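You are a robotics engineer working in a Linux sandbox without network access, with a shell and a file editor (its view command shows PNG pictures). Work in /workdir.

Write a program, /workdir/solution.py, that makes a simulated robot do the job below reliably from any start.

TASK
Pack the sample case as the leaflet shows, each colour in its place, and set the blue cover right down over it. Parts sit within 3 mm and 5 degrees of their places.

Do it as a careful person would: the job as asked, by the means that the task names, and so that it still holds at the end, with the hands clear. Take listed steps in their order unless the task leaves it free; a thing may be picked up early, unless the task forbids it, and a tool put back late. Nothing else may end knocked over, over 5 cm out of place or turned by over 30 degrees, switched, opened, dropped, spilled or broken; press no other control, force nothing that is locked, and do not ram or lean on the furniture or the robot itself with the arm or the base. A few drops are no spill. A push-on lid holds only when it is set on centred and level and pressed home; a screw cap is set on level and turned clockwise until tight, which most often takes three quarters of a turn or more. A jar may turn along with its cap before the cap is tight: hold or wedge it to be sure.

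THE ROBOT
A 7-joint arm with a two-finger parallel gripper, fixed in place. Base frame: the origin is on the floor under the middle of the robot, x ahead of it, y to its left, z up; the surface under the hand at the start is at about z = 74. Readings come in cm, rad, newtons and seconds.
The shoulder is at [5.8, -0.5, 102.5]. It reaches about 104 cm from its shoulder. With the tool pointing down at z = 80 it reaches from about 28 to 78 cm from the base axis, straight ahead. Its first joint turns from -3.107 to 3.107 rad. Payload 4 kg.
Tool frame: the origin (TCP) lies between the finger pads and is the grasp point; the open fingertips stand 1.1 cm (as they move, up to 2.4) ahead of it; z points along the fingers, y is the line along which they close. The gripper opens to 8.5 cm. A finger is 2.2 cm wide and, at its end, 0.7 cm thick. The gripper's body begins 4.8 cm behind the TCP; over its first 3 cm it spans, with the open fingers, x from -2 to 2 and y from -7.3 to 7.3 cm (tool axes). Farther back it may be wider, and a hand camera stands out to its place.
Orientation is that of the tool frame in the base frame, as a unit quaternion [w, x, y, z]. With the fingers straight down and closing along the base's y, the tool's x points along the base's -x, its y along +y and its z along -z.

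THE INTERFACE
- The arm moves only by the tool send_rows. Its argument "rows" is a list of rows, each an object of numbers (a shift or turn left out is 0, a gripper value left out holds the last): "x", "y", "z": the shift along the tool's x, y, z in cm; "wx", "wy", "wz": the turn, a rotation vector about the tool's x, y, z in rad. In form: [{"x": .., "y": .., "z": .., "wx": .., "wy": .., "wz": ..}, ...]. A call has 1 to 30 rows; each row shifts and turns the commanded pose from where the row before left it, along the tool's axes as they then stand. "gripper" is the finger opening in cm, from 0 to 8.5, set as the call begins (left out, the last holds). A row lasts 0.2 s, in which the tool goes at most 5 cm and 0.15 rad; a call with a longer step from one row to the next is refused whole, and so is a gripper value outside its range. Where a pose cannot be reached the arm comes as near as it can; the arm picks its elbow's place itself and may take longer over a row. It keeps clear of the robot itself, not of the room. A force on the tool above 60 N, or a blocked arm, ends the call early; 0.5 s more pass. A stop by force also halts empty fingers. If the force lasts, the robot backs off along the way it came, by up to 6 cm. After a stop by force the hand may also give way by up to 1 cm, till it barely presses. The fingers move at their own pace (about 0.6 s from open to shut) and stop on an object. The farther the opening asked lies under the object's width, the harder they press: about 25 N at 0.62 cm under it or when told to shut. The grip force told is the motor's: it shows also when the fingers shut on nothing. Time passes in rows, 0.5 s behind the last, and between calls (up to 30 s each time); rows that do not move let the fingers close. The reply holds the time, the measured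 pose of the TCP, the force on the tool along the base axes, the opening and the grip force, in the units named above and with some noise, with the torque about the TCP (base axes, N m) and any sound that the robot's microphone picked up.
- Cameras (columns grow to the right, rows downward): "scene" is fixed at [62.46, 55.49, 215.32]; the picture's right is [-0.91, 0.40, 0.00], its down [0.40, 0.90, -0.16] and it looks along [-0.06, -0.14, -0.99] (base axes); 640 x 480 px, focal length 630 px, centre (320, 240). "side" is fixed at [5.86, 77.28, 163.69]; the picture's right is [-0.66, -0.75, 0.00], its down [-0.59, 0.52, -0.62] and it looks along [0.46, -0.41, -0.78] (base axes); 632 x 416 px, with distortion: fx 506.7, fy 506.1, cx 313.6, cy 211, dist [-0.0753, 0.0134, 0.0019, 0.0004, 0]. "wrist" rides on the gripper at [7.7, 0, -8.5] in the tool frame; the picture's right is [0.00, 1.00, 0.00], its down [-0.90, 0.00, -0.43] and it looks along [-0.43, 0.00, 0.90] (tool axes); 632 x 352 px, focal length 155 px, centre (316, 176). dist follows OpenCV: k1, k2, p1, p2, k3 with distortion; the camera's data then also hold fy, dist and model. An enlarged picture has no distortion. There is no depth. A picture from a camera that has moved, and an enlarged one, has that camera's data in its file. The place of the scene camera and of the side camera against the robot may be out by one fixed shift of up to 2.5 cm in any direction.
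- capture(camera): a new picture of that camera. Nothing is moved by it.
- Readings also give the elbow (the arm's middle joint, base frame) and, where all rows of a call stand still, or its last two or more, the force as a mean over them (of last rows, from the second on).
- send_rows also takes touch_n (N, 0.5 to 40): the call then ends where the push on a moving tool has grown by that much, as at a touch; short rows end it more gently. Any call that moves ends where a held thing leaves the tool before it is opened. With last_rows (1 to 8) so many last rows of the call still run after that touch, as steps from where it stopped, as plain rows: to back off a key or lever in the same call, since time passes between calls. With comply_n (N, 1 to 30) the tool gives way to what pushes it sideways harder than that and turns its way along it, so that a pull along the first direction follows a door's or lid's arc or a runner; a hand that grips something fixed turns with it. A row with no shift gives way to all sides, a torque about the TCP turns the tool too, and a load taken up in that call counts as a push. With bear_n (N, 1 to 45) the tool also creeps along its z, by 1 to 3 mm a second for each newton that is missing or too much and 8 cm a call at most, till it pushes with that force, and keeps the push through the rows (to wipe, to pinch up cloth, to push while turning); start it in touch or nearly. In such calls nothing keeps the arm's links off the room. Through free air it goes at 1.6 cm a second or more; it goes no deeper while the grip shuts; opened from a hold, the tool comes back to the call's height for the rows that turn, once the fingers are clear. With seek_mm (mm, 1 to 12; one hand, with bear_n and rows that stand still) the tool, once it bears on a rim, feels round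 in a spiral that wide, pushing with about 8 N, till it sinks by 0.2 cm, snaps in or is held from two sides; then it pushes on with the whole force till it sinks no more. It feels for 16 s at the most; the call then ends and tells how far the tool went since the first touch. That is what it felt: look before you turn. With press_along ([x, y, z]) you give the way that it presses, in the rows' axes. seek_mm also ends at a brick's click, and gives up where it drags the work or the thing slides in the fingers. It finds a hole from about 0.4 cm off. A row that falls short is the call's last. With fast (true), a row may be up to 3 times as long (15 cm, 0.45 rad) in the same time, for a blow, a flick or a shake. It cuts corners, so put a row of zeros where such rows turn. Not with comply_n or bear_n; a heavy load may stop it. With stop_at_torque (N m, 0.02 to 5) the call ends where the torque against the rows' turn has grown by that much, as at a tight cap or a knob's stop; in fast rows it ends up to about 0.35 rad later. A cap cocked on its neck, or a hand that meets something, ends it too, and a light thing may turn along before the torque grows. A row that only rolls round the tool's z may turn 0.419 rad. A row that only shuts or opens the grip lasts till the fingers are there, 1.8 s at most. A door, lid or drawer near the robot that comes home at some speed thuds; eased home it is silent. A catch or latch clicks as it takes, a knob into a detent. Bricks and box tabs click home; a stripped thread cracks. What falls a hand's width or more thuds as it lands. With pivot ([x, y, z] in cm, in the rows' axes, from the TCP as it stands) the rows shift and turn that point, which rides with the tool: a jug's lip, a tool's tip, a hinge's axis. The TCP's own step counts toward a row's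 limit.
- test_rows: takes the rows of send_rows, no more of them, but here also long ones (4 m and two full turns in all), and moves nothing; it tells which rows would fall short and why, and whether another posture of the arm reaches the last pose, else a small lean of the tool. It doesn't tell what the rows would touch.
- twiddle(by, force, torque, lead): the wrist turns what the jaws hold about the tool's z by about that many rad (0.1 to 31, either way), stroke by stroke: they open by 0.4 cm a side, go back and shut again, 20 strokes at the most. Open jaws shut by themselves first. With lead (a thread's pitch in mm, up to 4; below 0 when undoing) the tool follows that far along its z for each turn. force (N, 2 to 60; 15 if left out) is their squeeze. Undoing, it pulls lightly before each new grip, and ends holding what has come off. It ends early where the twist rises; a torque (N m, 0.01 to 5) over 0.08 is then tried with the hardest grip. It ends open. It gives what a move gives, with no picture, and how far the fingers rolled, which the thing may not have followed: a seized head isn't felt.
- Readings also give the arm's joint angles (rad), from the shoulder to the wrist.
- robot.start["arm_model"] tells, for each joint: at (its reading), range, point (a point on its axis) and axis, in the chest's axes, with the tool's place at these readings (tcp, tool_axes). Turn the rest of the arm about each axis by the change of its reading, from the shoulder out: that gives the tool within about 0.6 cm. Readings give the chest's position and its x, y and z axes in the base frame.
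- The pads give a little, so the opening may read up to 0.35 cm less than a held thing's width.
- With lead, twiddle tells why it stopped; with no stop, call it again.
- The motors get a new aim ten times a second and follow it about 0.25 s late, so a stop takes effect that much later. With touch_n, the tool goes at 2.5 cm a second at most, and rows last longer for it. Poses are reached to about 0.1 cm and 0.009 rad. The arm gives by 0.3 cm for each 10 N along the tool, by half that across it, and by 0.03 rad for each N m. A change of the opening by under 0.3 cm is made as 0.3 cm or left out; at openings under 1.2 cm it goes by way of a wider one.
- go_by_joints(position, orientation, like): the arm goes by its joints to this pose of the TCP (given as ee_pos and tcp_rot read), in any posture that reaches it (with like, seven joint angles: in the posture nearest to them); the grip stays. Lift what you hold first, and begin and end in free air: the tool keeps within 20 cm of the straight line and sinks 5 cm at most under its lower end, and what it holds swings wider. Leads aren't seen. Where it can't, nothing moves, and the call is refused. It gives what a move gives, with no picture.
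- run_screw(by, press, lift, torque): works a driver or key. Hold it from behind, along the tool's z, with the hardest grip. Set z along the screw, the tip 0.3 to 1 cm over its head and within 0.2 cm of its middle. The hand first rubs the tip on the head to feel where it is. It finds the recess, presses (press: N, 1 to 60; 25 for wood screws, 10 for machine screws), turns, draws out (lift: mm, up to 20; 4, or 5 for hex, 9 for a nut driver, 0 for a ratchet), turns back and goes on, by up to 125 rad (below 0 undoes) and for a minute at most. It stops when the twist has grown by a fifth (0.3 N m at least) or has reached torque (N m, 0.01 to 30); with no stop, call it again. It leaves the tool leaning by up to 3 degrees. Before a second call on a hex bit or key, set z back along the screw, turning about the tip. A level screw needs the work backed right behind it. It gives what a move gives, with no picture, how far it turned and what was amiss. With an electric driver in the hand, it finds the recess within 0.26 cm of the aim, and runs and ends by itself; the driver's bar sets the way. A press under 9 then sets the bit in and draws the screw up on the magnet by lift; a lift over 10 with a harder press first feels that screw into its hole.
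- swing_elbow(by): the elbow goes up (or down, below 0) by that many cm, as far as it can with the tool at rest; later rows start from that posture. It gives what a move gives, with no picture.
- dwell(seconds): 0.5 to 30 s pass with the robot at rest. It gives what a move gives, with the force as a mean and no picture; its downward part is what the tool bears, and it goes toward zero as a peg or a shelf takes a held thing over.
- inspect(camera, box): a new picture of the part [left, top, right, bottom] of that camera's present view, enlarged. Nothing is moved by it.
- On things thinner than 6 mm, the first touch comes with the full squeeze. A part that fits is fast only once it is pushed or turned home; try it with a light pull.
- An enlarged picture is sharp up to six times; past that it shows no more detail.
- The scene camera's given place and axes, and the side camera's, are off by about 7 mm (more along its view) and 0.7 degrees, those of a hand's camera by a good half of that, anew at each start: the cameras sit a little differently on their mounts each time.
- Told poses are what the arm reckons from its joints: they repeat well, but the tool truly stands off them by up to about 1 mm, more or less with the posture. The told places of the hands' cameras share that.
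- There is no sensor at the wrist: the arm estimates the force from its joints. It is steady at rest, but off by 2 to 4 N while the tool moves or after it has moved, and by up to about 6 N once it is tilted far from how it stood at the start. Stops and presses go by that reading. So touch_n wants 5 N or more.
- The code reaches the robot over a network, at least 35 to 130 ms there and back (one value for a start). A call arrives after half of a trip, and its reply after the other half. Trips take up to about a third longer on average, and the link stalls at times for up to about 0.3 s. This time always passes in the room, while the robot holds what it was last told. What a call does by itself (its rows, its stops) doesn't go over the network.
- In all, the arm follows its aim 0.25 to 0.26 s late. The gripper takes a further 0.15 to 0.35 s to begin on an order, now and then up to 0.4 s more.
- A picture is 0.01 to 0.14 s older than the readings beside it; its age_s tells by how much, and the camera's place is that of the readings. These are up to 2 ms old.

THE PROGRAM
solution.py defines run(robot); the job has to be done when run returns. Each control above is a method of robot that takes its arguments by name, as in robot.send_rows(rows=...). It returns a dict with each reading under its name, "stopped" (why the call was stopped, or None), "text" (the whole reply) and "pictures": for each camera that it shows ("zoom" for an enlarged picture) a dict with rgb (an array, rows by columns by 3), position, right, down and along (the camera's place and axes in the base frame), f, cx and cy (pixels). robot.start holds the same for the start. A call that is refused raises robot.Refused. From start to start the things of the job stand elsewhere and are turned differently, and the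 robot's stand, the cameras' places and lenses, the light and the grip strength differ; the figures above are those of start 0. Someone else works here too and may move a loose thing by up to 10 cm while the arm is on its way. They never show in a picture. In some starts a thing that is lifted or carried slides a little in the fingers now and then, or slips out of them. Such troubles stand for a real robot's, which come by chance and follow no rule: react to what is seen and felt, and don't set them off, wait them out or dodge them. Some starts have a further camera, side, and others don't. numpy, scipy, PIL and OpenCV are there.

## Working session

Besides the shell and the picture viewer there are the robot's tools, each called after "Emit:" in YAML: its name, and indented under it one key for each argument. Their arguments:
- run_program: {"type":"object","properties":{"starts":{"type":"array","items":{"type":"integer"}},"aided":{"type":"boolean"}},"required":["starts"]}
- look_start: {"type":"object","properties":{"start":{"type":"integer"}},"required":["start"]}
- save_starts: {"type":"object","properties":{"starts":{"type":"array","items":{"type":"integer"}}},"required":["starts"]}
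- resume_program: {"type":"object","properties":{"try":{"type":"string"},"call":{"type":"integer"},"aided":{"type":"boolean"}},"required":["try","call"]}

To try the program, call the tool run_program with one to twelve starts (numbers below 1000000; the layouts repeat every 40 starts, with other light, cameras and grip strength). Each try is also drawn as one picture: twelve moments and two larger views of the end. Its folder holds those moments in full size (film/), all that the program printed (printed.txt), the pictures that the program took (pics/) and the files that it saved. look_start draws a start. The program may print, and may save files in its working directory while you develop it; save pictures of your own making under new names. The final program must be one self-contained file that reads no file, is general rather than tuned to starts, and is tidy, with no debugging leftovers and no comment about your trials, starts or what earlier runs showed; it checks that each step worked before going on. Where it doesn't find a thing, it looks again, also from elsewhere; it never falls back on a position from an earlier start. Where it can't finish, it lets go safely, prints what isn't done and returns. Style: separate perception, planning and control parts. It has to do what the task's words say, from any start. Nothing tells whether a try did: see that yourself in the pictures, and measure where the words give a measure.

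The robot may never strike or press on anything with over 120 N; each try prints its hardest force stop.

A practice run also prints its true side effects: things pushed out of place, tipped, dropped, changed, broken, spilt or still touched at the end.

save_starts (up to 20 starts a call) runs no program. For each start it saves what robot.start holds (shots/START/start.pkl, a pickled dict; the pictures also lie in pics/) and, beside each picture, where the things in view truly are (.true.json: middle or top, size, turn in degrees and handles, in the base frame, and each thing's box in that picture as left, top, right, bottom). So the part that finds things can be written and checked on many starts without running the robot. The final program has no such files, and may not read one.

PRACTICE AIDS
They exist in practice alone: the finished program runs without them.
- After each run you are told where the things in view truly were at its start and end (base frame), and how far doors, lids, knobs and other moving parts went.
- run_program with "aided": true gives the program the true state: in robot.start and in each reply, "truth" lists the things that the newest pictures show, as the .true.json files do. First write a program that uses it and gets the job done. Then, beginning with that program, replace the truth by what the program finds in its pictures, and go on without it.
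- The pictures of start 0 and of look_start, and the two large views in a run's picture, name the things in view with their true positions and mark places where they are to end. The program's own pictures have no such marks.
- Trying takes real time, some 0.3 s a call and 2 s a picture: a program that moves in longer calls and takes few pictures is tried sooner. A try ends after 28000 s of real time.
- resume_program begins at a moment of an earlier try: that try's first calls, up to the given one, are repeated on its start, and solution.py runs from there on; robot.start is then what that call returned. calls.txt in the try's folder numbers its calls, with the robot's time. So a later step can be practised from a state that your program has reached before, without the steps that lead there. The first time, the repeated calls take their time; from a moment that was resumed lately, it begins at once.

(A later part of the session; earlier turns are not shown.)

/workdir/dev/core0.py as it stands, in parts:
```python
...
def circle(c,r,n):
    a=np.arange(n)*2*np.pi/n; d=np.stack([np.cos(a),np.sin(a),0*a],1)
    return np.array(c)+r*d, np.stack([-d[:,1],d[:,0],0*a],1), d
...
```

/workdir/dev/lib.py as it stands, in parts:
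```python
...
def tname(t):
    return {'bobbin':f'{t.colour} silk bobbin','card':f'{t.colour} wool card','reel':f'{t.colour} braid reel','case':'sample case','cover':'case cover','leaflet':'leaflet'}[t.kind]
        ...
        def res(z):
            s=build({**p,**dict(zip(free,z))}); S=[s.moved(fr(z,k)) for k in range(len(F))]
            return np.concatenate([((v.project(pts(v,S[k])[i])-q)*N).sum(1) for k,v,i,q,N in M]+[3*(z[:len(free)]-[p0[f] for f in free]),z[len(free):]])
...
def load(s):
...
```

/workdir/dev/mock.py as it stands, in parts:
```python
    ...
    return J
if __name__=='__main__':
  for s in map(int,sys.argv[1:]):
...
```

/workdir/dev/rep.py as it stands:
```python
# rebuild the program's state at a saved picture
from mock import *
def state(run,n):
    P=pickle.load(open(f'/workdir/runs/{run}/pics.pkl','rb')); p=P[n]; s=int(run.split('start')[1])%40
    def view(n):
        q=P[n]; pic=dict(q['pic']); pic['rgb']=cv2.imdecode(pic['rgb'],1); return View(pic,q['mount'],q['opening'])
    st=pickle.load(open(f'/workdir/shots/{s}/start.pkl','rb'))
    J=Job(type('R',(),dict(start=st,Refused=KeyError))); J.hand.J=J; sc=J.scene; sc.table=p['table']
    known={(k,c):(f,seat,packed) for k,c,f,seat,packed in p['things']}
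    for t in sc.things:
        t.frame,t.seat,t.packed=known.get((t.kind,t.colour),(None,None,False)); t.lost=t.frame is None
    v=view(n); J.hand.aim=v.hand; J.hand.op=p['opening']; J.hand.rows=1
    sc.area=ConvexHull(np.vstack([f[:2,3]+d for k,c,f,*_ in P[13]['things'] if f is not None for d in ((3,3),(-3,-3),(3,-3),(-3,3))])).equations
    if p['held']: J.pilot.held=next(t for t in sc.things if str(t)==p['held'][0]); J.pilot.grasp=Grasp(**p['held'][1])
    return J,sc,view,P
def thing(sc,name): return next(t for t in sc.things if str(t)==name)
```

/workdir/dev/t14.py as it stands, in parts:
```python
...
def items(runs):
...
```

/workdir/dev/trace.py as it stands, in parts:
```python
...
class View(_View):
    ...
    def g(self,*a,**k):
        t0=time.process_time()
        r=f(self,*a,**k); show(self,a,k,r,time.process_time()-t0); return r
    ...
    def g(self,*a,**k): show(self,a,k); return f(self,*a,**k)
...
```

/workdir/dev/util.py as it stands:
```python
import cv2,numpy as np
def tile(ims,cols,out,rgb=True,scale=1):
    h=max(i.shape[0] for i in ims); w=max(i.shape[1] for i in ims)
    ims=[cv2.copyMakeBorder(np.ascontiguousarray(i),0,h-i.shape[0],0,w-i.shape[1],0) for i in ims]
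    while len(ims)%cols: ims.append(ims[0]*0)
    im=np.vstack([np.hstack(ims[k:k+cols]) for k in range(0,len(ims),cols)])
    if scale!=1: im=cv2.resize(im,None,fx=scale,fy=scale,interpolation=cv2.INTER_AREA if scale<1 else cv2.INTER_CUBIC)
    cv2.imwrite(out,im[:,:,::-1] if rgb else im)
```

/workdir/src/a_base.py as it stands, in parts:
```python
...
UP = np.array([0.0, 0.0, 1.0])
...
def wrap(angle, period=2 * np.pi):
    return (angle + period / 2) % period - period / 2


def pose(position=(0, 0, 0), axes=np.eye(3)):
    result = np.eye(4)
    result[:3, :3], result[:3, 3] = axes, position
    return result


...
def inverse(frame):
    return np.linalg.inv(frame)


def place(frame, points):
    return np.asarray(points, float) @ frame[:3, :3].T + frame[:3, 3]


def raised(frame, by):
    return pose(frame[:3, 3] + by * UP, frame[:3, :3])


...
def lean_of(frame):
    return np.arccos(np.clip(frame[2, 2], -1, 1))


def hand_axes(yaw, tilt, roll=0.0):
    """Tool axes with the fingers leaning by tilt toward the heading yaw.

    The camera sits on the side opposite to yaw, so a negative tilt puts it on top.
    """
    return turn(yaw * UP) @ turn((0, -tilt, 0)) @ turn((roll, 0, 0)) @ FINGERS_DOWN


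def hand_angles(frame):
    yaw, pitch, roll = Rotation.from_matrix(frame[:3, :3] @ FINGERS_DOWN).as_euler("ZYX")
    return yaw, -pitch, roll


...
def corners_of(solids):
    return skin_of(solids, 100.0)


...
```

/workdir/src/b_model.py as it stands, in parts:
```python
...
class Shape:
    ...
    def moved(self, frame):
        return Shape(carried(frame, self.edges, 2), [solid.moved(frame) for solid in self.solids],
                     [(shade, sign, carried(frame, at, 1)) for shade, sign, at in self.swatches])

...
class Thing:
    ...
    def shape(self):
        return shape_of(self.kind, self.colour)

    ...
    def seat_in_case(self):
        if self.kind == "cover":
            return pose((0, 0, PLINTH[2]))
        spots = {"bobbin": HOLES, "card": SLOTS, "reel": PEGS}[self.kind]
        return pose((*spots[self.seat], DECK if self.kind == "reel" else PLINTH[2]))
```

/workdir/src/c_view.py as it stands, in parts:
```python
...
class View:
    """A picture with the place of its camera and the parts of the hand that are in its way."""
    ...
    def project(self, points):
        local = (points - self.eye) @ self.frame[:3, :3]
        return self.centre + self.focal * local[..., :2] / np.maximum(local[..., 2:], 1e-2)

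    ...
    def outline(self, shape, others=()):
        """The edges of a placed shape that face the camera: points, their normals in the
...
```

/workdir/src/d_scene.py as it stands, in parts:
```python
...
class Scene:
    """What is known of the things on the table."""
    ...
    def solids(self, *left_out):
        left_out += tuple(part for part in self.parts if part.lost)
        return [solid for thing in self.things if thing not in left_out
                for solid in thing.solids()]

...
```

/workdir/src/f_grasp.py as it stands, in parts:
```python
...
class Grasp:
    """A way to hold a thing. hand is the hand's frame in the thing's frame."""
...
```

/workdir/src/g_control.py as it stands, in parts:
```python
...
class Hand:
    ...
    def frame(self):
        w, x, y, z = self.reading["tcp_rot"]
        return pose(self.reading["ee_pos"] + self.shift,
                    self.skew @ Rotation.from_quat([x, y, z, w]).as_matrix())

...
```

```bash
cd /workdir && grep -n "cream card" runs/019_start11/trace.txt | cut -c1-200; grep -n "yellow" runs/019_start10/trace.txt | cut -c1-160 | tail -4; sed -n 400,475p runs/019_start27/trace.txt | cut -c1-210
```

```text
64:  leaflet True [('red bobbin', 2), ('orange bobbin', 4), ('yellow bobbin', 1), ('green bobbin', 3), ('blue bobbin', 0), ('purple bobbin', 5), ('teal card', 2), ('brown card', 0), ('pink card', 3), 
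366:  confirm cream card  sup 0.93 view 0.74 col 0.97 [-0.036  0.047 -0.003  0.002  0.002 -0.003] truth-err [-0.049 -0.065  0.063] tilt 0
391:PLAN cream card cost 0.00 (array([0, -0, 0])) [0.  0.  4.7] w0.7 0.4s
392:TAKE cream card
397:  confirm cream card  sup 0.88 view 0.91 col 0.96 [-0.026  0.008  0.001  0.002  0.     0.014] truth-err [-0.051 -0.091  0.065] tilt 0
406:  in_hand cream card sup 0.93 view 0.59 col 0.66 [ 0.822 -0.041 -2.27  -0.007  0.     0.   ] truth-err [-0.079 -0.706 -2.161] tilt 0 0.1s
411:  in_hand cream card sup 0.88 view 0.59 col 0.67 [ 0.013  0.011 -0.     0.002  0.    -0.   ] truth-err [-0.091 -0.7   -2.191] tilt 0 0.0s
416:  in_hand cream card sup 0.90 view 0.59 col 0.29 [-0.015  0.006  0.     0.    -0.    -0.001] truth-err [-0.121 -0.725 -2.261] tilt 0 0.0s
425:  seated cream card True sup 0.88 view 0.88 col 0.85 [ 0.013 -0.108  0.01  -0.021  0.001  0.013] truth-err [-0.078  0.071 -0.528] tilt 20
598:  seated cream card True sup 0.47 view 0.75 col 0.95 [ 0.024  0.007  0.214 -0.024  0.008 -0.028] truth-err [ 0.088  0.055 -0.355] tilt 20
152:  seated yellow bobbin True sup 0.72 view 0.70 col 0.96 [ 0.002 -0.018 -0.078  0.003  0.021  0.   ] truth-err [-0.121  0.022 -0.05 ] tilt 0
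628:  seated yellow bobbin True sup 0.76 view 0.69 col 0.89 [-0.005 -0.036 -0.024  0.001  0.017 -0.   ] truth-err [-0.069 -0.08   0.044] tilt 0
661:  seated yellow bobbin True sup 0.71 view 0.68 col 0.87 [ 0.014 -0.021 -0.033  0.006  0.015  0.   ] truth-err [-0.068 -0.058  0.012] tilt 0
719:  seated yellow bobbin True sup 0.73 view 0.69 col 0.84 [-0.005 -0.035 -0.03  -0.013  0.018 -0.   ] truth-err [-0.067 -0.089  0.023] tilt 0
FIND_AGAIN brown card
    #308 t492.8 rows 14  at [50.6   7.53 95.38] err [ 0.007  0.003 -0.07   0.003 -0.001 -0.003] F [-1.4 -0.7  0.8] w 1.29 
  picture 61 zoom 2.1
    #311 t494.9 rows 3  at [50.32  7.48 91.73] err [-0.027  0.019 -0.033  0.003 -0.002 -0.001] F [-2.3  0.1  0.3] w 1.29 
  picture 62 zoom 2.8
    #314 t498.0 rows 12  at [52.14 -3.18 86.81] err [-0.033 -0.085  0.035 -0.001 -0.002  0.   ] F [-0.6  0.2  0.4] w 1.29 
  picture 63 zoom 3.0
    #317 t504.8 rows 30  at [48.63 18.03 86.82] err [ 0.012 -0.009  0.046  0.003  0.005 -0.003] F [-0.7  1.4  0.1] w 1.29 
    #318 t505.5 rows 1  at [48.62 18.06 86.81] err [ 0.002  0.021  0.036  0.001  0.006 -0.003] F [-1.   0.8 -0.7] w 1.29 
  picture 64 zoom 3.2
  fallen brown card sup 0.96 view 0.74 col 0.98 truth-err [ 0.046 -0.065 -0.018] tilt 0 lean 0.01 6.9s
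CHECK_BULKY
    #321 t516.6 rows 17  at [60.14 53.85 99.03] err [-0.004  0.022 -0.01  -0.    -0.001  0.004] F [-1.6  0.8  0.2] w 1.29 
  picture 65 zoom 1.7
  confirm cover  sup 0.96 view 1.00 col 0.94 [-0.004 -0.011  0.007 -0.    -0.     0.001] truth-err [ 0.04  -0.046 -0.01 ] tilt 0
    #324 t519.3 rows 10  at [ 61.61  31.26 102.04] err [-0.029  0.021  0.046 -0.001  0.001  0.001] F [-2.1 -1.   0.6] w 1.29 
  picture 66 zoom 1.8
  confirm case  sup 0.86 view 1.00 col 0.90 [-0.029  0.055  0.    -0.     0.    -0.002] truth-err [ 0.017 -0.081  0.043] tilt 0
PLAN brown card cost 0.00 (array([0, -0, 0])) [0.  0.  4.7] w0.7 0.2s
TAKE brown card
    #326 t521.0 rows 1 {'gripper': 2.3} at [ 61.55  31.27 102.  ] err [-0.028  0.042  0.018 -0.002  0.001  0.001] F [-2.1 -1.   0.5] w 2.28 
    #328 t524.4 rows 14  at [56.24  8.53 85.65] err [-0.035  0.018  0.044  0.003  0.     0.   ] F [-0.2 -0.5  1. ] w 2.28 
  picture 67 zoom 2.3
  confirm teal card  sup 0.98 view 0.74 col 0.99 [ 0.017 -0.     0.001  0.     0.002 -0.   ] truth-err [ 0.086 -0.025  0.047] tilt 0
  confirm pink card  sup 0.80 view 0.74 col 0.88 [-0.094 -0.239 -0.006 -0.046  0.003  0.   ] truth-err [-0.077  0.138  0.034] tilt 0
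  confirm cream card  sup 0.95 view 0.74 col 0.81 [ 0.02   0.016  0.007 -0.001 -0.    -0.   ] truth-err [0.062 0.006 0.055] tilt 0
  confirm brown card  sup 0.75 view 0.87 col 0.99 [-0.02   0.074  0.001  0.017  0.001  0.002] truth-err [ 0.073 -0.046 -0.017] tilt 0
    #330 t525.3 rows 1  at [56.23  8.49 85.67] err [-0.011 -0.037  0.066 -0.003  0.002 -0.004] F [-1.5 -0.2  0.5] w 2.28 
    #331 t526.8 rows 5 {'touch_n': 12} at [56.21  8.57 83.29] err [-0.031  0.043 -0.014 -0.005  0.004 -0.004] F [-1.6 -0.1  0.3] w 2.28 
    #332 t529.2 rows 9 {'touch_n': 10} at [56.37  8.59 80.67] err [ 0.129  0.063 -0.023  0.001  0.001  0.001] F [-1.  -0.6  1.3] w 2.28 
    #333 t530.3 rows 1 {'gripper': 0.0} at [56.34  8.59 80.69] err [0.047 0.038 0.006 0.002 0.002 0.001] F [-0.8 -1.   0. ] w 0.63 
INSERT case
    #335 t532.4 rows 7  at [56.3   8.6  84.88] err [0.007 0.048 0.008 0.001 0.    0.001] F [-0.7  0.3  0.6] w 0.63 
    #336 t534.4 rows 7  at [62.63 23.2  87.64] err [-0.068  0.107  0.038 -0.004 -0.005  0.   ] F [-1.3 -0.6 -1.1] w 0.63 
  picture 68 zoom 1.4
  in_hand brown card sup 0.93 view 0.62 col 0.63 [ 0.136  0.041  0.001  0.005 -0.001 -0.001] truth-err [ 0.035 -0.141  0.647] tilt 0 0.0s
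  confirm case  sup 0.83 view 0.81 col 0.90 [ 0.041 -0.044  0.017 -0.     0.     0.001] truth-err [ 0.067 -0.048  0.059] tilt 0
    #339 t535.7 rows 2  at [62.74 23.19 87.71] err [-0.024 -0.066  0.094  0.003 -0.005 -0.002] F [-1.7 -0.4  1.6] w 0.63 
    #340 t538.0 rows 9 {'touch_n': 12} at [62.74 23.24 83.47] err [-0.024 -0.016  0.006  0.003 -0.003 -0.002] F [-2.1 -1.1  2.2] w 0.63 
  picture 69 zoom 3.2
  in_hand brown card sup 0.80 view 0.59 col 0.73 [ 0.235 -0.023  0.024 -0.005 -0.     0.   ] truth-err [ 0.002 -0.451  0.667] tilt 0 0.0s
  refine case  sup 0.95 view 0.37 col 0.90 [-0.026  0.032 -0.001 -0.    -0.     0.006] truth-err [ 0.031 -0.068  0.058] tilt 0
    #342 t539.0 rows 1  at [62.82 23.34 83.46] err [ 0.009 -0.114  0.27   0.003 -0.002  0.004] F [-1.6 -2.6  6.2] w 0.63 
    #343 t541.1 rows 21 {'touch_n': 8} at [62.77 23.41 83.46] err [-0.041 -0.044  2.22   0.002 -0.001  0.004] F [-0.4 -1.7  0.3] w 0.63 stopped in row 8: the force on the tool changed by as much as was aske
    #344 t558.2 rows 3 {'bear_n': 8, 'seek_mm': 2} at [62.73 23.39 83.39] err [-0.085 -0.015 -0.07   0.01  -0.01  -0.001] F [-0.2 -0.3  8.9] w 0.63 
    #346 t560.3 rows 7  at [62.53 23.32 87.04] err [-0.2   -0.07  -0.553 -0.012  0.011  0.01 ] F [-1.3 -0.6  0.2] w 0.63 
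    #347 t561.2 rows 2  at [62.77 23.47 87.55] err [-0.041  0.016 -0.043 -0.002  0.001 -0.001] F [-1.1 -0.9  0.5] w 0.63 
  picture 70 zoom 1.4
  in_hand brown card sup 0.83 view 0.59 col 0.64 [-0.003 -0.    -0.001 -0.001 -0.    -0.   ] truth-err [ 0.005 -0.43   0.702] tilt 1 0.0s
  confirm case  sup 0.82 view 0.82 col 0.78 [ 0.066 -0.029  0.011 -0.     0.    -0.007] truth-err [ 0.07  -0.008  0.07 ] tilt 0
    #350 t562.4 rows 2  at [62.79 23.55 87.58] err [-0.013  0.019 -0.022  0.002  0.001 -0.001] F [-0.8 -0.3 -0.3] w 0.63 
    #351 t564.8 rows 9 {'touch_n': 12} at [62.83 23.57 83.45] err [ 0.027  0.039  0.001  0.002  0.001 -0.001] F [0.3 0.  1.8] w 0.63 
  picture 71 zoom 3.2
  in_hand brown card sup 0.83 view 0.59 col 0.75 [-0.011 -0.013 -0.    -0.002 -0.     0.001] truth-err [-0.042 -0.424  0.651] tilt 1 0.0s
  refine case  sup 0.94 view 0.37 col 0.88 [-0.041  0.031 -0.    -0.    -0.     0.006] truth-err [ 0.032 -0.043  0.069] tilt 0
    #353 t565.7 rows 1  at [62.8  23.53 83.42] err [-0.004  0.068  0.223  0.007 -0.    -0.006] F [-0.5  0.4  4.2] w 0.63 
    #354 t567.5 rows 21 {'touch_n': 8} at [62.82 23.54 83.42] err [ 0.016  0.078  2.173  0.007 -0.     0.005] F [-1.2 -0.4  1.8] w 0.63 stopped in row 6: the force on the tool changed by as much as was aske
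    #355 t584.6 rows 3 {'bear_n': 8, 'seek_mm': 3} at [62.96 23.74 83.36] err [ 0.158  0.249 -0.061 -0.001  0.003 -0.025] F [-3.8 -2.5  7.6] w 0.63 
    #357 t586.7 rows 7  at [63.02 23.91 87.07] err [ 0.06   0.17  -0.529  0.    -0.     0.016] F [-1.2 -0.2 -0.1] w 0.63 
    #358 t587.6 rows 2  at [62.71 23.42 87.62] err [-0.094 -0.042  0.021 -0.    -0.001 -0.001] F [-0.9  0.6  0.1] w 0.63 
  picture 72 zoom 1.4
  in_hand brown card sup 0.71 view 0.59 col 0.67 [ 0.007  0.007  0.     0.001  0.    -0.   ] truth-err [ 0.017 -0.406  0.645] tilt 2 0.1s
  confirm case  sup 0.83 view 0.82 col 0.77 [ 0.064 -0.019  0.003 -0.     0.    -0.008] truth-err [0.061 0.017 0.072] tilt 0
    #361 t588.9 rows 2  at [62.75 23.6  87.6 ] err [-0.019  0.047 -0.01  -0.     0.001  0.007] F [-0.2 -1.9 -0.5] w 0.63 
    #362 t591.2 rows 9 {'touch_n': 12} at [62.74 23.56 83.42] err [-0.029  0.007 -0.038  0.001  0.002 -0.001] F [-0.6 -0.3  2.1] w 0.63 
  picture 73 zoom 3.2
  in_hand brown card sup 0.79 view 0.62 col 0.73 [-0.017  0.012 -0.     0.002 -0.     0.   ] truth-err [-0.055 -0.408  0.613] tilt 2 0.0s
  refine case  sup 0.93 view 0.37 col 0.89 [-0.02   0.065 -0.004  0.    -0.     0.007] truth-err [-0.007  0.009  0.068] tilt 0
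    #364 t592.2 rows 1  at [62.75 23.56 83.33] err [-0.001  0.051  0.125  0.001 -0.    -0.   ] F [-2.2  0.5  3.6] w 0.63 
    #365 t594.2 rows 21 {'touch_n': 8} at [62.74 23.53 83.33] err [-0.011  0.021  2.075  0.004 -0.004  0.001] F [-1.4  0.2  1.3] w 0.63 stopped in row 7: the force on the tool changed by as much as was aske
    #366 t611.3 rows 3 {'bear_n': 8, 'seek_mm': 4} at [62.7  23.67 83.09] err [-0.05   0.14  -0.24  -0.     0.001 -0.021] F [-5.1 -4.   9. ] w 0.69 
TROUBLE the brown card would not go into its place
FREE_HAND
INSERT rack
    #369 t614.9 rows 7  at [62.72 23.71 87.2 ] err [ 0.02   0.04  -0.434  0.003 -0.     0.016] F [-1.1 -1.3  0.9] w 0.63 
    #370 t617.1 rows 8  at [56.27  8.81 82.63] err [ 0.033 -0.058 -0.103 -0.004 -0.003  0.005] F [-2.1 -0.8  2. ] w 0.63 
```

```bash
cd /workdir/dev && sed -n 400,428p ../runs/019_start11/trace.txt | cut -c1-170 | grep -E "picture|in_hand|seated|refine"; cat > t23.py <<'E'
# crops round the held thing with the expected outline
from rep import *
import sys
T=[]
for a in sys.argv[1:]:
    run,n=a.split(':'); n=int(n)
    J,sc,view,P=state(run,n); v=view(n); th=J.pilot.held; g=J.pilot.grasp
    F=v.hand@inverse(g.hand); px=v.project(place(F,corners_of(th.shape.solids))); c=(px.min(0)+px.max(0))/2; h=(px.max(0)-px.min(0)).max()*.8
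    k=400/(2*h); M=np.array([[k,0,200-k*c[0]],[0,k,200-k*c[1]]]); q=P[n]['pic']; im=cv2.warpAffine(cv2.imdecode(q['rgb'],1),M,(400,400),flags=cv2.INTER_CUBIC)
    p,nn,cc,seen=v.outline(th.shape.moved(F),v.screens)
    for u in v.project(p[seen])-.5: cv2.circle(im,tuple(int(x*16) for x in M@[*u,1]),14,(0,255,0),-1,cv2.LINE_AA,4)
    T.append(im[:,70:330])
cv2.imwrite('out/a.png',np.hstack(T)[:,:,::-1])
E
python3 t23.py 019_start27:68 019_start27:69 019_start11:55 019_start11:56 2>&1 | tail -3
```

```text
  picture 67 zoom 2.4
  in_hand cream card sup 0.93 view 0.59 col 0.66 [ 0.822 -0.041 -2.27  -0.007  0.     0.   ] truth-err [-0.079 -0.706 -2.161] tilt 0 0.1s
  picture 68 zoom 2.6
  in_hand cream card sup 0.88 view 0.59 col 0.67 [ 0.013  0.011 -0.     0.002  0.    -0.   ] truth-err [-0.091 -0.7   -2.191] tilt 0 0.0s
  picture 69 zoom 3.5
  in_hand cream card sup 0.90 view 0.59 col 0.29 [-0.015  0.006  0.     0.    -0.    -0.001] truth-err [-0.121 -0.725 -2.261] tilt 0 0.0s
  refine case  sup 0.83 view 0.46 col 0.89 [ 0.012 -0.026  0.004  0.     0.     0.   ] truth-err [-0.007 -0.004  0.073] tilt 0
  picture 70 zoom 2.3
  seated cream card True sup 0.88 view 0.88 col 0.85 [ 0.013 -0.108  0.01  -0.021  0.001  0.013] truth-err [-0.078  0.071 -0.528] tilt 20
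    F=v.hand@inverse(g.hand); px=v.project(place(F,corners_of(th.shape.solids))); c=(px.min(0)+px.max(0))/2; h=(px.max(0)-px.min(0)).max()*.8
                     ^^^^^^
AttributeError: 'NoneType' object has no attribute 'hand'
```

```bash
cd /workdir/dev && python3 t23.py 019_start27:68 019_start27:69 019_start11:67 019_start11:68 019_start11:69 2>&1 | tail -3
```

```text
(no output)
```

View /workdir/dev/out/a.png

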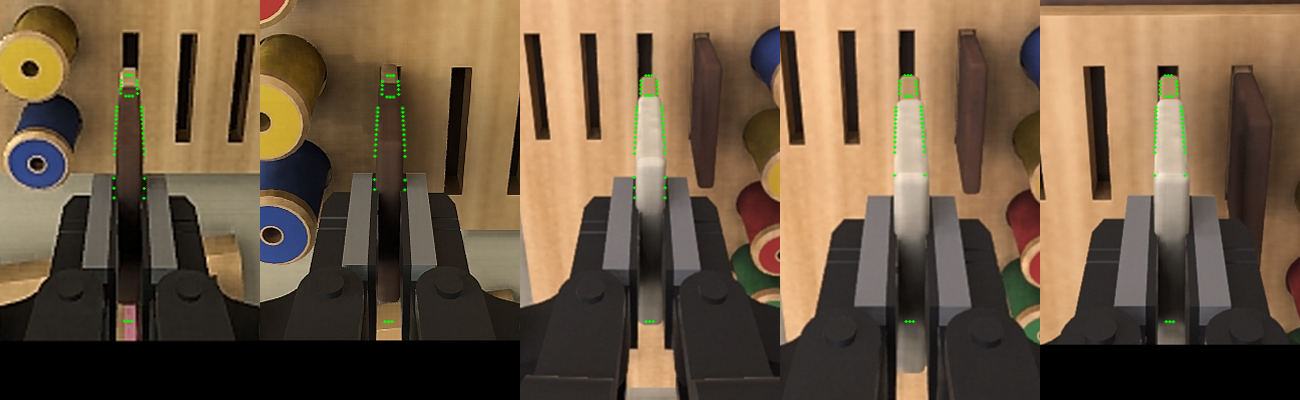

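```bash
cd /workdir/dev && sed -n 585,604p ../runs/019_start11/trace.txt | grep -E "picture|seated.*card" | cut -c1-170; cat > t24.py <<'E'
# crops round a thing with its outline in its seat:  t24.py "name" run:n ...
from rep import *
T=[]
for a in sys.argv[2:]:
    run,n=a.split(':'); n=int(n)
    J,sc,view,P=state(run,n); v=view(n); th=thing(sc,sys.argv[1])
    F=sc.case.frame@th.seat_in_case(); px=v.project(place(F,corners_of(th.shape.solids))); c=(px.min(0)+px.max(0))/2; h=(px.max(0)-px.min(0)).max()*.9
    k=400/(2*h); M=np.array([[k,0,200-k*c[0]],[0,k,200-k*c[1]]]); q=P[n]['pic']; im=cv2.warpAffine(cv2.imdecode(q['rgb'],1),M,(400,400),flags=cv2.INTER_CUBIC)
    p,nn,cc,seen=v.outline(th.shape.moved(F),[*sc.solids(th),*v.screens])
    for u in v.project(p[seen])-.5: cv2.circle(im,tuple(int(x*16) for x in M@[*u,1]),14,(0,255,0),-1,cv2.LINE_AA,4)
    T.append(im)
cv2.imwrite('out/a.png',np.hstack(T)[:,:,::-1])
E
N=$(sed -n 580,598p ../runs/019_start11/trace.txt | grep picture | awk '{print "019_start11:"$2}' | tail -2); python3 t24.py "cream card" 019_start11:70 $N
```

```text
  picture 95 zoom 2.1
  seated teal card True sup 0.70 view 0.75 col 0.90 [ 0.07  -0.063 -0.092 -0.008  0.002 -0.005] truth-err [-0.022  0.024 -0.057] tilt 0
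  seated brown card True sup 0.70 view 0.52 col 0.87 [ 0.081 -0.011  0.022  0.002  0.004 -0.014] truth-err [-0.014  0.025  0.05 ] tilt 0
  seated pink card True sup 0.35 view 0.73 col 0.59 [ 0.031 -0.173 -0.161  0.003  0.036  3.13 ] truth-err [-0.078  0.061 -0.122] tilt 0
  seated cream card True sup 0.47 view 0.75 col 0.95 [ 0.024  0.007  0.214 -0.024  0.008 -0.028] truth-err [ 0.088  0.055 -0.355] tilt 20
```

View /workdir/dev/out/a.png

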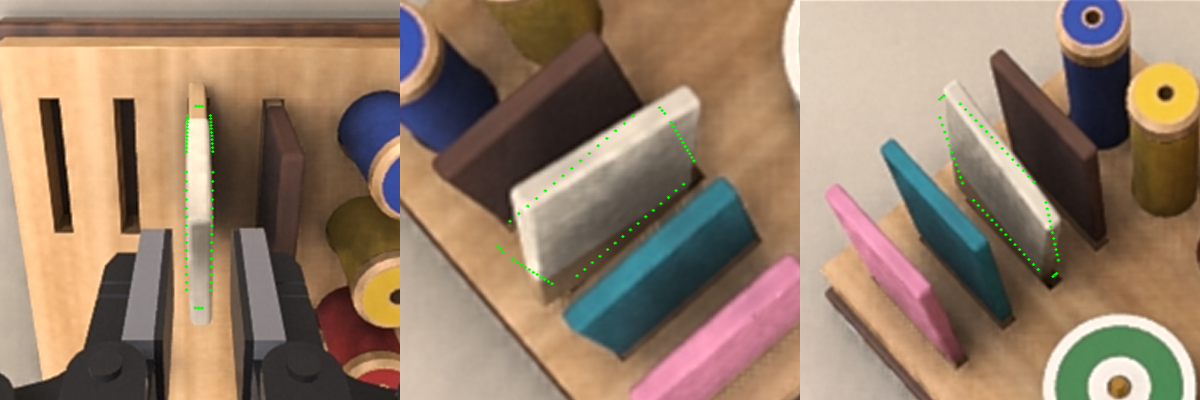

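```bash
cd /workdir/dev && cat t20.py; cat > t25.py <<'E'
# build a set of in-hand pictures with the true slide, for testing in_hand
from lib import *
H={'bobbin':2.6,'card':2.8,'reel':1.0,'cover':4.6}
D=[]
for r in sorted(glob.glob('/workdir/runs/01[6-9]_start*'))+sorted(glob.glob('/workdir/runs/02*_start*')):
    P=pickle.load(open(r+'/pics.pkl','rb')); first=None
    for n,p in enumerate(P):
        if not p['held']: first=None; continue
        if first is None or first[0]!=p['held'][0]: first=p['held']; cnt=0
        cnt+=1; tr=None
        nm=first[0].split(); th=Thing(nm[-1],nm[0] if len(nm)>1 else ''); tr=p['truth'].get(tname(th))
        if cnt>2 or not tr or p['opening']<.3: continue
        pic=dict(p['pic']); pic['rgb']=cv2.imdecode(pic['rgb'],1); v=View(pic,p['mount'],p['opening']); g=Grasp(**first[1])
        F=v.hand@inverse(g.hand); e=tr['centre']-place(F,(0,0,H[th.kind])); dt=abs(wrap(np.degrees(lean_of(F))-tr['tilt'],180))
        if F[2,3]<74.5: continue
        if np.abs(e).max()>.27 or dt>3: print(r[-11:],n,th,e.round(2),round(dt,1),'tilt',round(np.degrees(hand_angles(v.hand)[1])),'w',g.width)
        D.append((r[-11:],n,p['pic'],p['mount'],p['opening'],th.kind,th.colour,first[1],e,dt))
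pickle.dump(D,open('out/held.pkl','wb')); print(len(D))
E
python3 t25.py
```

```text
# seat checks on saved pictures, against the truth
from rep import *
import re
R={}
for run in sys.argv[1:] or ['017_start2','017_start4','018_start5','018_start6','018_start7','018_start8','018_start9']:
    T=open(f'/workdir/runs/{run}/trace.txt').read().split('\n'); seen=[]
    for i,l in enumerate(T):
        if l.startswith('CHECK_PACKED'):
            ns=[int(x.split()[1]) for x in T[i:i+14] if x.startswith('  picture')][:2]
            if sum('seated' in x for x in T[i:i+18])>3: seen.append(ns)
    for ns in seen[:2]:
        J,sc,view,P=state(run,ns[1]); V=[view(n) for n in ns]
        for v in V: sc.confirm(v,sc.case)
        out=[]
        for th in sc.parts:
            tr=P[ns[1]]['truth'].get(tname(th))
            if not th.packed or not tr: continue
            seat=sc.case.frame@th.seat_in_case(); r=fit(V,th.shape,seat,SEAT_CHECKS[th.kind][0],sc.solids(th),.5); e=step_between(seat,r.frame)
            R.setdefault(th.kind,[]).append([r.support,r.colour,*np.abs(e[:3])])
            if th.kind=='card': out.append(f"{th.colour[:2]} {tr['tilt']}:{np.degrees(e[3]):.1f} s{r.support:.2f}")
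        print(run,out)
for k,a in R.items(): print(k,'min',np.min(a,0)[:2],'p10',np.percentile(a,10,0)[:2],'max',np.max(a,0)[2:])
/017_start1 22 blue bobbin [ 0.07  0.07 -0.02] 69.9 tilt -10 w 2.6
/017_start2 35 purple bobbin [-0.03  0.14 -0.32] 0.2 tilt -2 w 2.6
/017_start2 49 teal card [-0.04  0.11 -0.5 ] 0.3 tilt 0 w 0.7
/017_start2 69 pink card [-0.03  0.06  0.15] 3.7 tilt 0 w 5.0
/017_start2 70 pink card [-0.05  0.07  0.24] 3.2 tilt -5 w 5.0
/017_start4 44 brown card [-0.03 -0.12 -0.5 ] 0.3 tilt 0 w 0.7
/017_start4 45 brown card [-0.12 -0.14 -0.49] 0.5 tilt 0 w 0.7
/017_start4 52 teal card [-0.04 -0.41 -0.02] 0.1 tilt 0 w 0.7
/017_start4 53 teal card [-0.11 -0.41  0.  ] 0.1 tilt 0 w 0.7
/017_start4 56 pink card [-0.04 -0.04 -0.61] 0.9 tilt 0 w 0.7
/017_start4 57 pink card [-0.1  -0.02 -0.61] 0.5 tilt 2 w 0.7
/018_start5 22 red bobbin [-0.02  0.14  0.33] 0.9 tilt -10 w 2.6
/018_start5 23 red bobbin [0.01 0.17 0.29] 0.5 tilt -10 w 2.6
/018_start7 14 blue bobbin [ 0.86  0.15 -1.93] 22.0 tilt 0 w 2.6
/018_start8 84 cover [ 0.03  0.03 -0.39] 0.6 tilt 5 w 7.0
/018_start9 25 yellow bobbin [ 0.09  0.06 -0.44] 0.1 tilt 0 w 2.6
/018_start9 26 yellow bobbin [ 0.08  0.08 -0.46] 0.0 tilt 2 w 2.6
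/018_start9 43 orange bobbin [ 0.08  0.11 -2.03] 0.7 tilt 0 w 2.6
/018_start9 45 orange bobbin [ 0.05  0.08 -0.34] 0.2 tilt 0 w 2.6
/018_start9 46 orange bobbin [ 0.06  0.07 -0.28] 0.1 tilt 1 w 2.6
/018_start9 76 pink card [ 0.07  0.03 -0.58] 0.2 tilt 0 w 0.7
/018_start9 77 pink card [ 0.08  0.09 -1.24] 0.8 tilt 0 w 0.7
019_start10 25 yellow bobbin [-10.59  46.48  -7.27] 0.2 tilt -15 w 2.6
019_start10 26 yellow bobbin [-10.54  46.25  -3.19] 0.5 tilt -15 w 2.6
019_start26 32 red bobbin [0.07 0.06 0.3 ] 0.3 tilt -10 w 2.6
019_start26 58 brown card [ 0.2   0.74 -0.8 ] 11.8 tilt -50 w 0.7
019_start26 59 brown card [ 0.15  0.74 -0.8 ] 11.7 tilt -49 w 0.7
019_start27 53 orange bobbin [ 0.07 -0.06 -0.07] 4.0 tilt -55 w 2.6
019_start27 54 orange bobbin [ 0.03 -0.08 -0.09] 4.5 tilt -51 w 2.6
019_start27 68 brown card [-0.03  0.   -0.65] 0.3 tilt 0 w 0.7
019_start27 69 brown card [-0.05  0.09 -0.64] 0.3 tilt 0 w 0.7
019_start27 84 brown card [ 0.21  1.26 -0.9 ] 0.3 tilt 0 w 0.7
019_start27 85 brown card [ 0.21  1.4  -0.68] 0.9 tilt -9 w 0.7
395
```

```bash
cd /workdir && sed -n 122,153p runs/019_start10/trace.txt | cut -c1-190; grep -n "teal card" runs/017_start4/trace.txt | cut -c1-170 | head; sed -n 318,392p runs/019_start26/trace.txt | grep -v "rows [0-9]*  at" | cut -c1-200
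```

```text
  confirm case  sup 0.77 view 0.31 col 0.78 [ 0.034  0.095 -0.006 -0.    -0.     0.005] truth-err [-0.167 -0.057  0.031] tilt 0
  seated blue bobbin True sup 0.77 view 0.68 col 1.00 [ 0.008  0.012 -0.079 -0.002 -0.005 -0.262] truth-err [-0.124 -0.065 -1.949] tilt 180
PLAN yellow bobbin cost 0.23 (array([0, -15, 0])) [0. 0. 4.] w2.6 0.3s
TAKE yellow bobbin
    #97 t177.7 rows 1 {'gripper': 4.6} at [51.76 22.19 85.99] err [ 0.     0.011 -0.036 -0.002 -0.    -0.   ] F [ 0.4 -0.5 -1.4] w 4.64 
    #99 t182.7 rows 21  at [38.61 69.48 85.66] err [-0.072  0.036  0.033 -0.002  0.005  0.001] F [-1.7 -0.3 -0.9] w 4.64 
  picture 24 zoom 2.2
  confirm yellow bobbin  sup 0.77 view 1.00 col 0.99 [ 0.163  0.254 -0.006  0.    -0.     0.07 ] truth-err [-0.039 -0.084  0.019] tilt 0
    #101 t183.6 rows 1  at [38.81 69.18 85.59] err [-0.027  0.007 -0.02   0.     0.004 -0.001] F [-2.4  0.5 -1.5] w 4.64 
    #102 t185.6 rows 7 {'touch_n': 12} at [38.83 69.19 82.29] err [-0.007  0.017 -0.076 -0.003  0.004  0.001] F [-1.5 -0.1  0.2] w 4.64 
    #103 t188.4 rows 11 {'touch_n': 10} at [38.8  69.18 79.03] err [-0.037  0.007 -0.007 -0.001 -0.006  0.001] F [-2.2  0.2  0.1] w 4.64 
    #104 t189.6 rows 1 {'gripper': 0.0} at [38.81 69.17 79.01] err [-0.012 -0.006 -0.024 -0.001 -0.004  0.   ] F [-2.   0.3  0.2] w 2.56 
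INSERT case
    #106 t192.1 rows 8  at [38.72 69.15 86.91] err [-0.102 -0.026 -0.012 -0.001 -0.004  0.   ] F [-0.5  0.5 -1.7] w 2.56 
    #107 t196.7 rows 20  at [49.3  23.2  86.22] err [-0.041 -0.065 -0.128 -0.003  0.003 -0.001] F [-1.   0.2 -0.6] w 2.56 
  picture 25 zoom 2.0
  in_hand yellow bobbin sup 0.91 view 0.75 col 0.78 [-0.037 -0.009  0.001  0.     0.003  0.   ] truth-err [ 10.617 -46.49    7.27 ] tilt 0 0.0s
  confirm case  sup 0.92 view 0.72 col 0.80 [-0.017 -0.106  0.011  0.     0.    -0.008] truth-err [-0.095  0.023  0.042] tilt 0
    #110 t198.0 rows 2  at [49.38 23.41 86.34] err [ 0.038  0.079 -0.021  0.003  0.004 -0.002] F [-1.  -0.2 -1. ] w 2.56 
    #111 t200.4 rows 9 {'touch_n': 12} at [49.34 23.39 82.25] err [-0.002  0.059  0.016  0.001  0.004 -0.002] F [-0.4 -0.2  0.5] w 2.56 
  picture 26 zoom 3.7
  in_hand yellow bobbin sup 0.96 view 0.76 col 0.74 [0.018 0.012 0.001 0.001 0.001 0.001] truth-err [ 10.548 -46.26    3.195] tilt 0 0.0s
  refine case  sup 0.91 view 0.37 col 0.77 [ 0.008 -0.037  0.001 -0.     0.    -0.002] truth-err [-0.081  0.058  0.043] tilt 0
    #113 t201.4 rows 1  at [49.42 23.36 81.98] err [ 0.056  0.002 -0.007  0.003 -0.008  0.002] F [-0.8 -0.4  0.3] w 2.56 
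    #114 t206.0 rows 20 {'touch_n': 8} at [49.3  23.39 80.19] err [-0.064  0.032  0.153 -0.002 -0.004  0.001] F [ 0.8 -1.4  4.1] w 2.56 
LET_GO
    #115 t207.2 rows 1 {'gripper': 3.3} at [49.28 23.39 80.09] err [-0.084  0.032  0.053  0.002  0.003  0.001] F [-1.2  0.7  1.1] w 3.31 
    #116 t209.2 rows 7  at [49.26 23.41 85.93] err [-0.104  0.052  0.147  0.002  0.003  0.001] F [ 0.4 -0.4 -1.8] w 3.31 
  picture 27 zoom 1.9
  confirm case  sup 0.86 view 0.90 col 0.81 [-0.008  0.043 -0.016  0.     0.     0.003] truth-err [-0.098  0.018  0.027] tilt 0
  seated yellow bobbin True sup 0.72 view 0.70 col 0.96 [ 0.002 -0.018 -0.078  0.003  0.021  0.   ] truth-err [-0.121  0.022 -0.05 ] tilt 0
PLAN red bobbin cost 0.00 (array([0, -0, 0])) [0. 0. 4.] w2.6 0.4s
51:  leaflet True [('red bobbin', 2), ('orange bobbin', 4), ('yellow bobbin', 1), ('green bobbin', 3), ('blue bobbin', 0), ('purple bobbin', 5), ('teal card', 2), ('brown
131:  confirm teal card sup 0.90 view 0.70 col 0.99 [ 0.052 -0.111 -0.    -0.002 -0.    -0.004] truth-err [0.112 0.065 0.015] tilt 0
279:  confirm teal card sup 0.79 view 0.72 col 0.96 [-0.21  -0.192 -0.004 -0.048  0.004  0.015] truth-err [ 0.168 -0.134  0.007] tilt 0
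337:PLAN teal card cost 0.00 (array([0, -0, 0])) [0.  0.  4.7] w0.7 0.3s
338:TAKE teal card
344:  confirm teal card sup 0.88 view 0.86 col 0.93 [-0.171  0.078 -0.001  0.003 -0.    -0.029] truth-err [ 0.099 -0.307  0.004] tilt 0
353:  in_hand teal card sup 0.95 view 0.52 col 0.65 [ 0.262  0.041  0.118 -0.     0.001 -0.011] truth-err [0.081 0.145 0.143] tilt 0 0.0s
358:  in_hand teal card sup 0.96 view 0.63 col 0.67 [ 0.002 -0.041  0.001 -0.009 -0.    -0.   ] truth-err [0.135 0.143 0.114] tilt 0 0.0s
368:  seated teal card True sup 0.92 view 0.85 col 0.99 [ 0.022 -0.011 -0.004 -0.004  0.002 -0.002] truth-err [0.096 0.069 0.014] tilt 0
474:  seated teal card True sup 1.00 view 0.70 col 0.88 [ 0.009  0.019 -0.096 -0.006 -0.    -0.016] truth-err [ 0.063  0.02  -0.101] tilt 0
  picture 47 zoom 2.0
  picture 48 zoom 2.6
  picture 49 zoom 3.0
  picture 50 zoom 3.0
  fallen brown card sup 0.99 view 0.91 col 1.00 truth-err [-0.065 -0.005 -0.02 ] tilt 76 lean 1.33 6.9s
CHECK_BULKY
    swing True [ 52.636  40.848 107.932] [0.7, 0.384, -0.019, 1.405, 0.003, 0.827, 0.005]
  picture 51 zoom 1.6
  confirm cover  sup 0.92 view 1.00 col 0.94 [ 0.032  0.    -0.039  0.     0.    -0.   ] truth-err [-0.069 -0.03  -0.239] tilt 0
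  picture 52 zoom 1.8
  confirm case  sup 0.76 view 1.00 col 0.92 [-0.035 -0.04  -0.035 -0.    -0.     0.001] truth-err [-0.075  0.069 -0.078] tilt 0
PLAN brown card cost inf  0.2s
STOPOVER brown card cost 2.07 (array([0, -65, 0])) [0.  0.  4.7] w0.7 (array([48.091, 36.916, 73.906]), np.float64(0.0)) 1.5s
TAKE brown card
    #258 t432.8 rows 1 {'gripper': 2.3} at [ 58.53  28.27 102.  ] err [-0.072  0.029  0.015  0.001 -0.001 -0.004] F [-3.3  1.8 -0.2] w 2.29 
  picture 53 zoom 2.3
  confirm brown card  sup 0.83 view 0.93 col 1.00 [ 0.014  0.04  -0.068 -0.013 -0.    -0.003] truth-err [ 0.011 -0.075 -0.023] tilt 76
    #263 t438.5 rows 5 {'touch_n': 12} at [63.33 19.27 83.51] err [-0.004  0.004 -0.023 -0.     0.     0.001] F [-2.3  2.7 -0.4] w 2.29 
    #264 t442.3 rows 16 {'touch_n': 10} at [63.36 19.15 78.94] err [ 0.026 -0.116 -0.073 -0.     0.     0.001] F [-3.5  0.9 -0.1] w 2.29 
    #265 t443.6 rows 1 {'gripper': 0.0} at [63.37 19.15 78.95] err [ 0.026 -0.07  -0.034 -0.     0.     0.001] F [-3.3  1.   0.3] w 0.65 
TROUBLE the brown card cannot be set down as it is held
FREE_HAND
INSERT rack
TROUBLE the brown card cannot be set down as it is held
FREE_HAND
SET_DOWN
  picture 54 zoom 3.8
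  in_hand brown card sup 0.95 view 0.32 col 0.72 [-0.005  0.021  0.056  0.001 -0.     0.002] truth-err [0.048 0.044 0.015] tilt 76 0.0s
    #272 t454.0 rows 3 {'touch_n': 10} at [48.19 41.57 79.77] err [ 0.057 -0.032 -0.047  0.     0.001  0.001] F [-3.1  1.7 -0.8] w 0.65 
    #273 t457.4 rows 13 {'touch_n': 7} at [48.21 41.59 78.94] err [ 0.077 -0.012  0.423  0.     0.004 -0.002] F [-3.   0.6  1.2] w 0.68 stopped in row 13: the force on the tool changed by as much as w
LET_GO
    #274 t458.6 rows 1 {'gripper': 1.25} at [48.22 41.58 78.91] err [ 0.08  -0.018 -0.031  0.     0.001 -0.001] F [-2.7  0.7  0.5] w 1.27 
CHECK_BULKY
  picture 55 zoom 1.6
  confirm cover  sup 0.91 view 1.00 col 0.94 [-0.026 -0.021 -0.034  0.     0.    -0.   ] truth-err [-0.065 -0.063 -0.273] tilt 0
  picture 56 zoom 1.8
  confirm case  sup 0.76 view 1.00 col 0.92 [ 0.011  0.002 -0.023 -0.    -0.    -0.   ] truth-err [-0.075  0.058 -0.101] tilt 0
PLAN brown card cost 1.75 (array([0, -50, 0])) [0.  0.  4.8] w0.7 0.1s
TAKE brown card
    #282 t468.9 rows 1 {'gripper': 2.3} at [ 58.57  28.29 101.89] err [-0.031  0.031  0.001 -0.005 -0.001  0.001] F [-2.7  2.1 -0.6] w 2.29 
  picture 57 zoom 2.3
  confirm brown card  sup 0.74 view 1.00 col 0.99 [-0.149 -0.047  0.606 -0.017 -0.    -0.004] truth-err [0.009 0.248 0.574] tilt 90
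    #287 t474.7 rows 5 {'touch_n': 12} at [48.28 43.03 83.56] err [-0.022  0.001 -0.026  0.004  0.001 -0.003] F [-3.9  1.1 -0.5] w 2.29 
    #288 t478.3 rows 15 {'touch_n': 10} at [48.29 43.07 79.24] err [-0.012  0.041 -0.019 -0.003  0.003 -0.002] F [-2.9  2.   0.3] w 2.29 
    #289 t479.7 rows 1 {'gripper': 0.0} at [48.28 43.07 79.23] err [-0.017  0.024 -0.021 -0.003  0.003 -0.001] F [-3.   2.1  0.3] w 0.68 
INSERT case
  picture 58 zoom 1.8
  in_hand brown card sup 0.81 view 0.54 col 0.62 [-0.24  -0.005  0.659  0.002  0.001 -0.   ] truth-err [-0.184 -0.497  1.46 ] tilt 12 0.1s
  confirm case  sup 0.73 view 0.44 col 0.84 [-0.1    0.081 -0.014 -0.    -0.     0.   ] truth-err [ 0.018  0.148 -0.114] tilt 0
  picture 59 zoom 1.8
  in_hand brown card sup 0.85 view 0.54 col 0.62 [ 0.002 -0.002 -0.001 -0.002  0.001  0.001] truth-err [-0.126 -0.506  1.456] tilt 12 0.0s
  confirm case  sup 0.73 view 0.45 col 0.85 [ 0.011  0.022 -0.016 -0.    -0.     0.003] truth-err [ 0.039  0.135 -0.13 ] tilt 0
    #299 t491.4 rows 10 {'touch_n': 12} at [67.2  38.88 83.71] err [-0.012 -0.015  1.257  0.002 -0.002  0.006] F [-0.6  1.8 -1.6] w 0.68 stopped in row 10: the force on the tool changed by as much as 
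```

```bash
cd /workdir/dev && cat > t26.py <<'E'
# in_hand against known slides
from lib import *
import lib
D=pickle.load(open('out/held.pkl','rb'))
H={'bobbin':2.6,'card':2.8,'reel':1.0,'cover':4.6}
CASES=[(0,0),(.2,0),(-.2,0),(0,.3),(0,.6),(.1,1.2),(-.1,2.0)]
def ev(f,kinds=None,verbose=False):
    R={}; sc=Scene()
    for r,n,pic,mount,op,kind,colour,g,e,dt in D:
        if kinds and kind not in kinds or dt>3 or np.abs(e[:2]).max()>.27 or e[2]<-1.5: continue
        pic=dict(pic); pic['rgb']=cv2.imdecode(pic['rgb'],1); v=View(pic,mount,op); g=Grasp(**g); th=Thing(kind,colour)
        ref=v.hand@inverse(g.hand)
        if e[2]<-.27: ref=raised(ref,e[2])
        ax=hand_axes(hand_angles(v.hand)[0],0)[:,0]
        for x,s in CASES:
            prior=pose(x*ax+s*UP)@ref; res=f(sc,v,th,replace(g,hand=inverse(prior)@v.hand))
            d=place(res.frame,(0,0,H[kind]))-place(ref,(0,0,H[kind])); a=np.degrees(np.arccos(np.clip(res.frame[:3,2]@ref[:3,2],-1,1)))
            bad=abs(d@ax)>.22 or abs(d[2])>.33 or a>3
            R.setdefault(kind,{}).setdefault((x,s),[]).append((d@ax,d[2],bad))
            if bad and verbose: print(r,n,colour,kind,(x,s),f'dx {d@ax:.2f} dz {d[2]:.2f} a {a:.1f} sup {res.support:.2f}')
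    for k in R:
        print(k,len(R[k][0,0]),' '.join(f'{c}:{int(np.array(a)[:,2].sum())}' for c,a in R[k].items()),'| sd',np.std(R[k][0,0],0)[:2].round(3),np.std(R[k][0,.6],0)[:2].round(3),'mean',np.mean(R[k][0,0],0)[:2].round(3),np.mean(R[k][0,.6],0)[:2].round(3))
if __name__=='__main__': ev(Scene.in_hand,sys.argv[2:],sys.argv[1]=='v')
E
time python3 t26.py q
```

```text
bobbin 181 (0, 0):3 (0.2, 0):2 (-0.2, 0):3 (0, 0.3):1 (0, 0.6):11 (0.1, 1.2):27 (-0.1, 2.0):6 | sd [0.044 0.045] [0.068 0.146] mean [-0.015 -0.005] [-0.016 -0.002]
card 109 (0, 0):2 (0.2, 0):8 (-0.2, 0):10 (0, 0.3):7 (0, 0.6):17 (0.1, 1.2):76 (-0.1, 2.0):54 | sd [0.11  0.235] [0.128 0.193] mean [0.018 0.015] [0.054 0.189]
reel 67 (0, 0):0 (0.2, 0):0 (-0.2, 0):0 (0, 0.3):0 (0, 0.6):0 (0.1, 1.2):0 (-0.1, 2.0):0 | sd [0.043 0.021] [0.041 0.063] mean [-0.011 -0.001] [-0.01  -0.002]
cover 23 (0, 0):0 (0.2, 0):1 (-0.2, 0):0 (0, 0.3):0 (0, 0.6):0 (0.1, 1.2):0 (-0.1, 2.0):0 | sd [0.047 0.075] [0.056 0.088] mean [ 0.008 -0.021] [ 0.002 -0.007]
real	2m8.832s
user	2m7.665s
sys	0m0.761s
```

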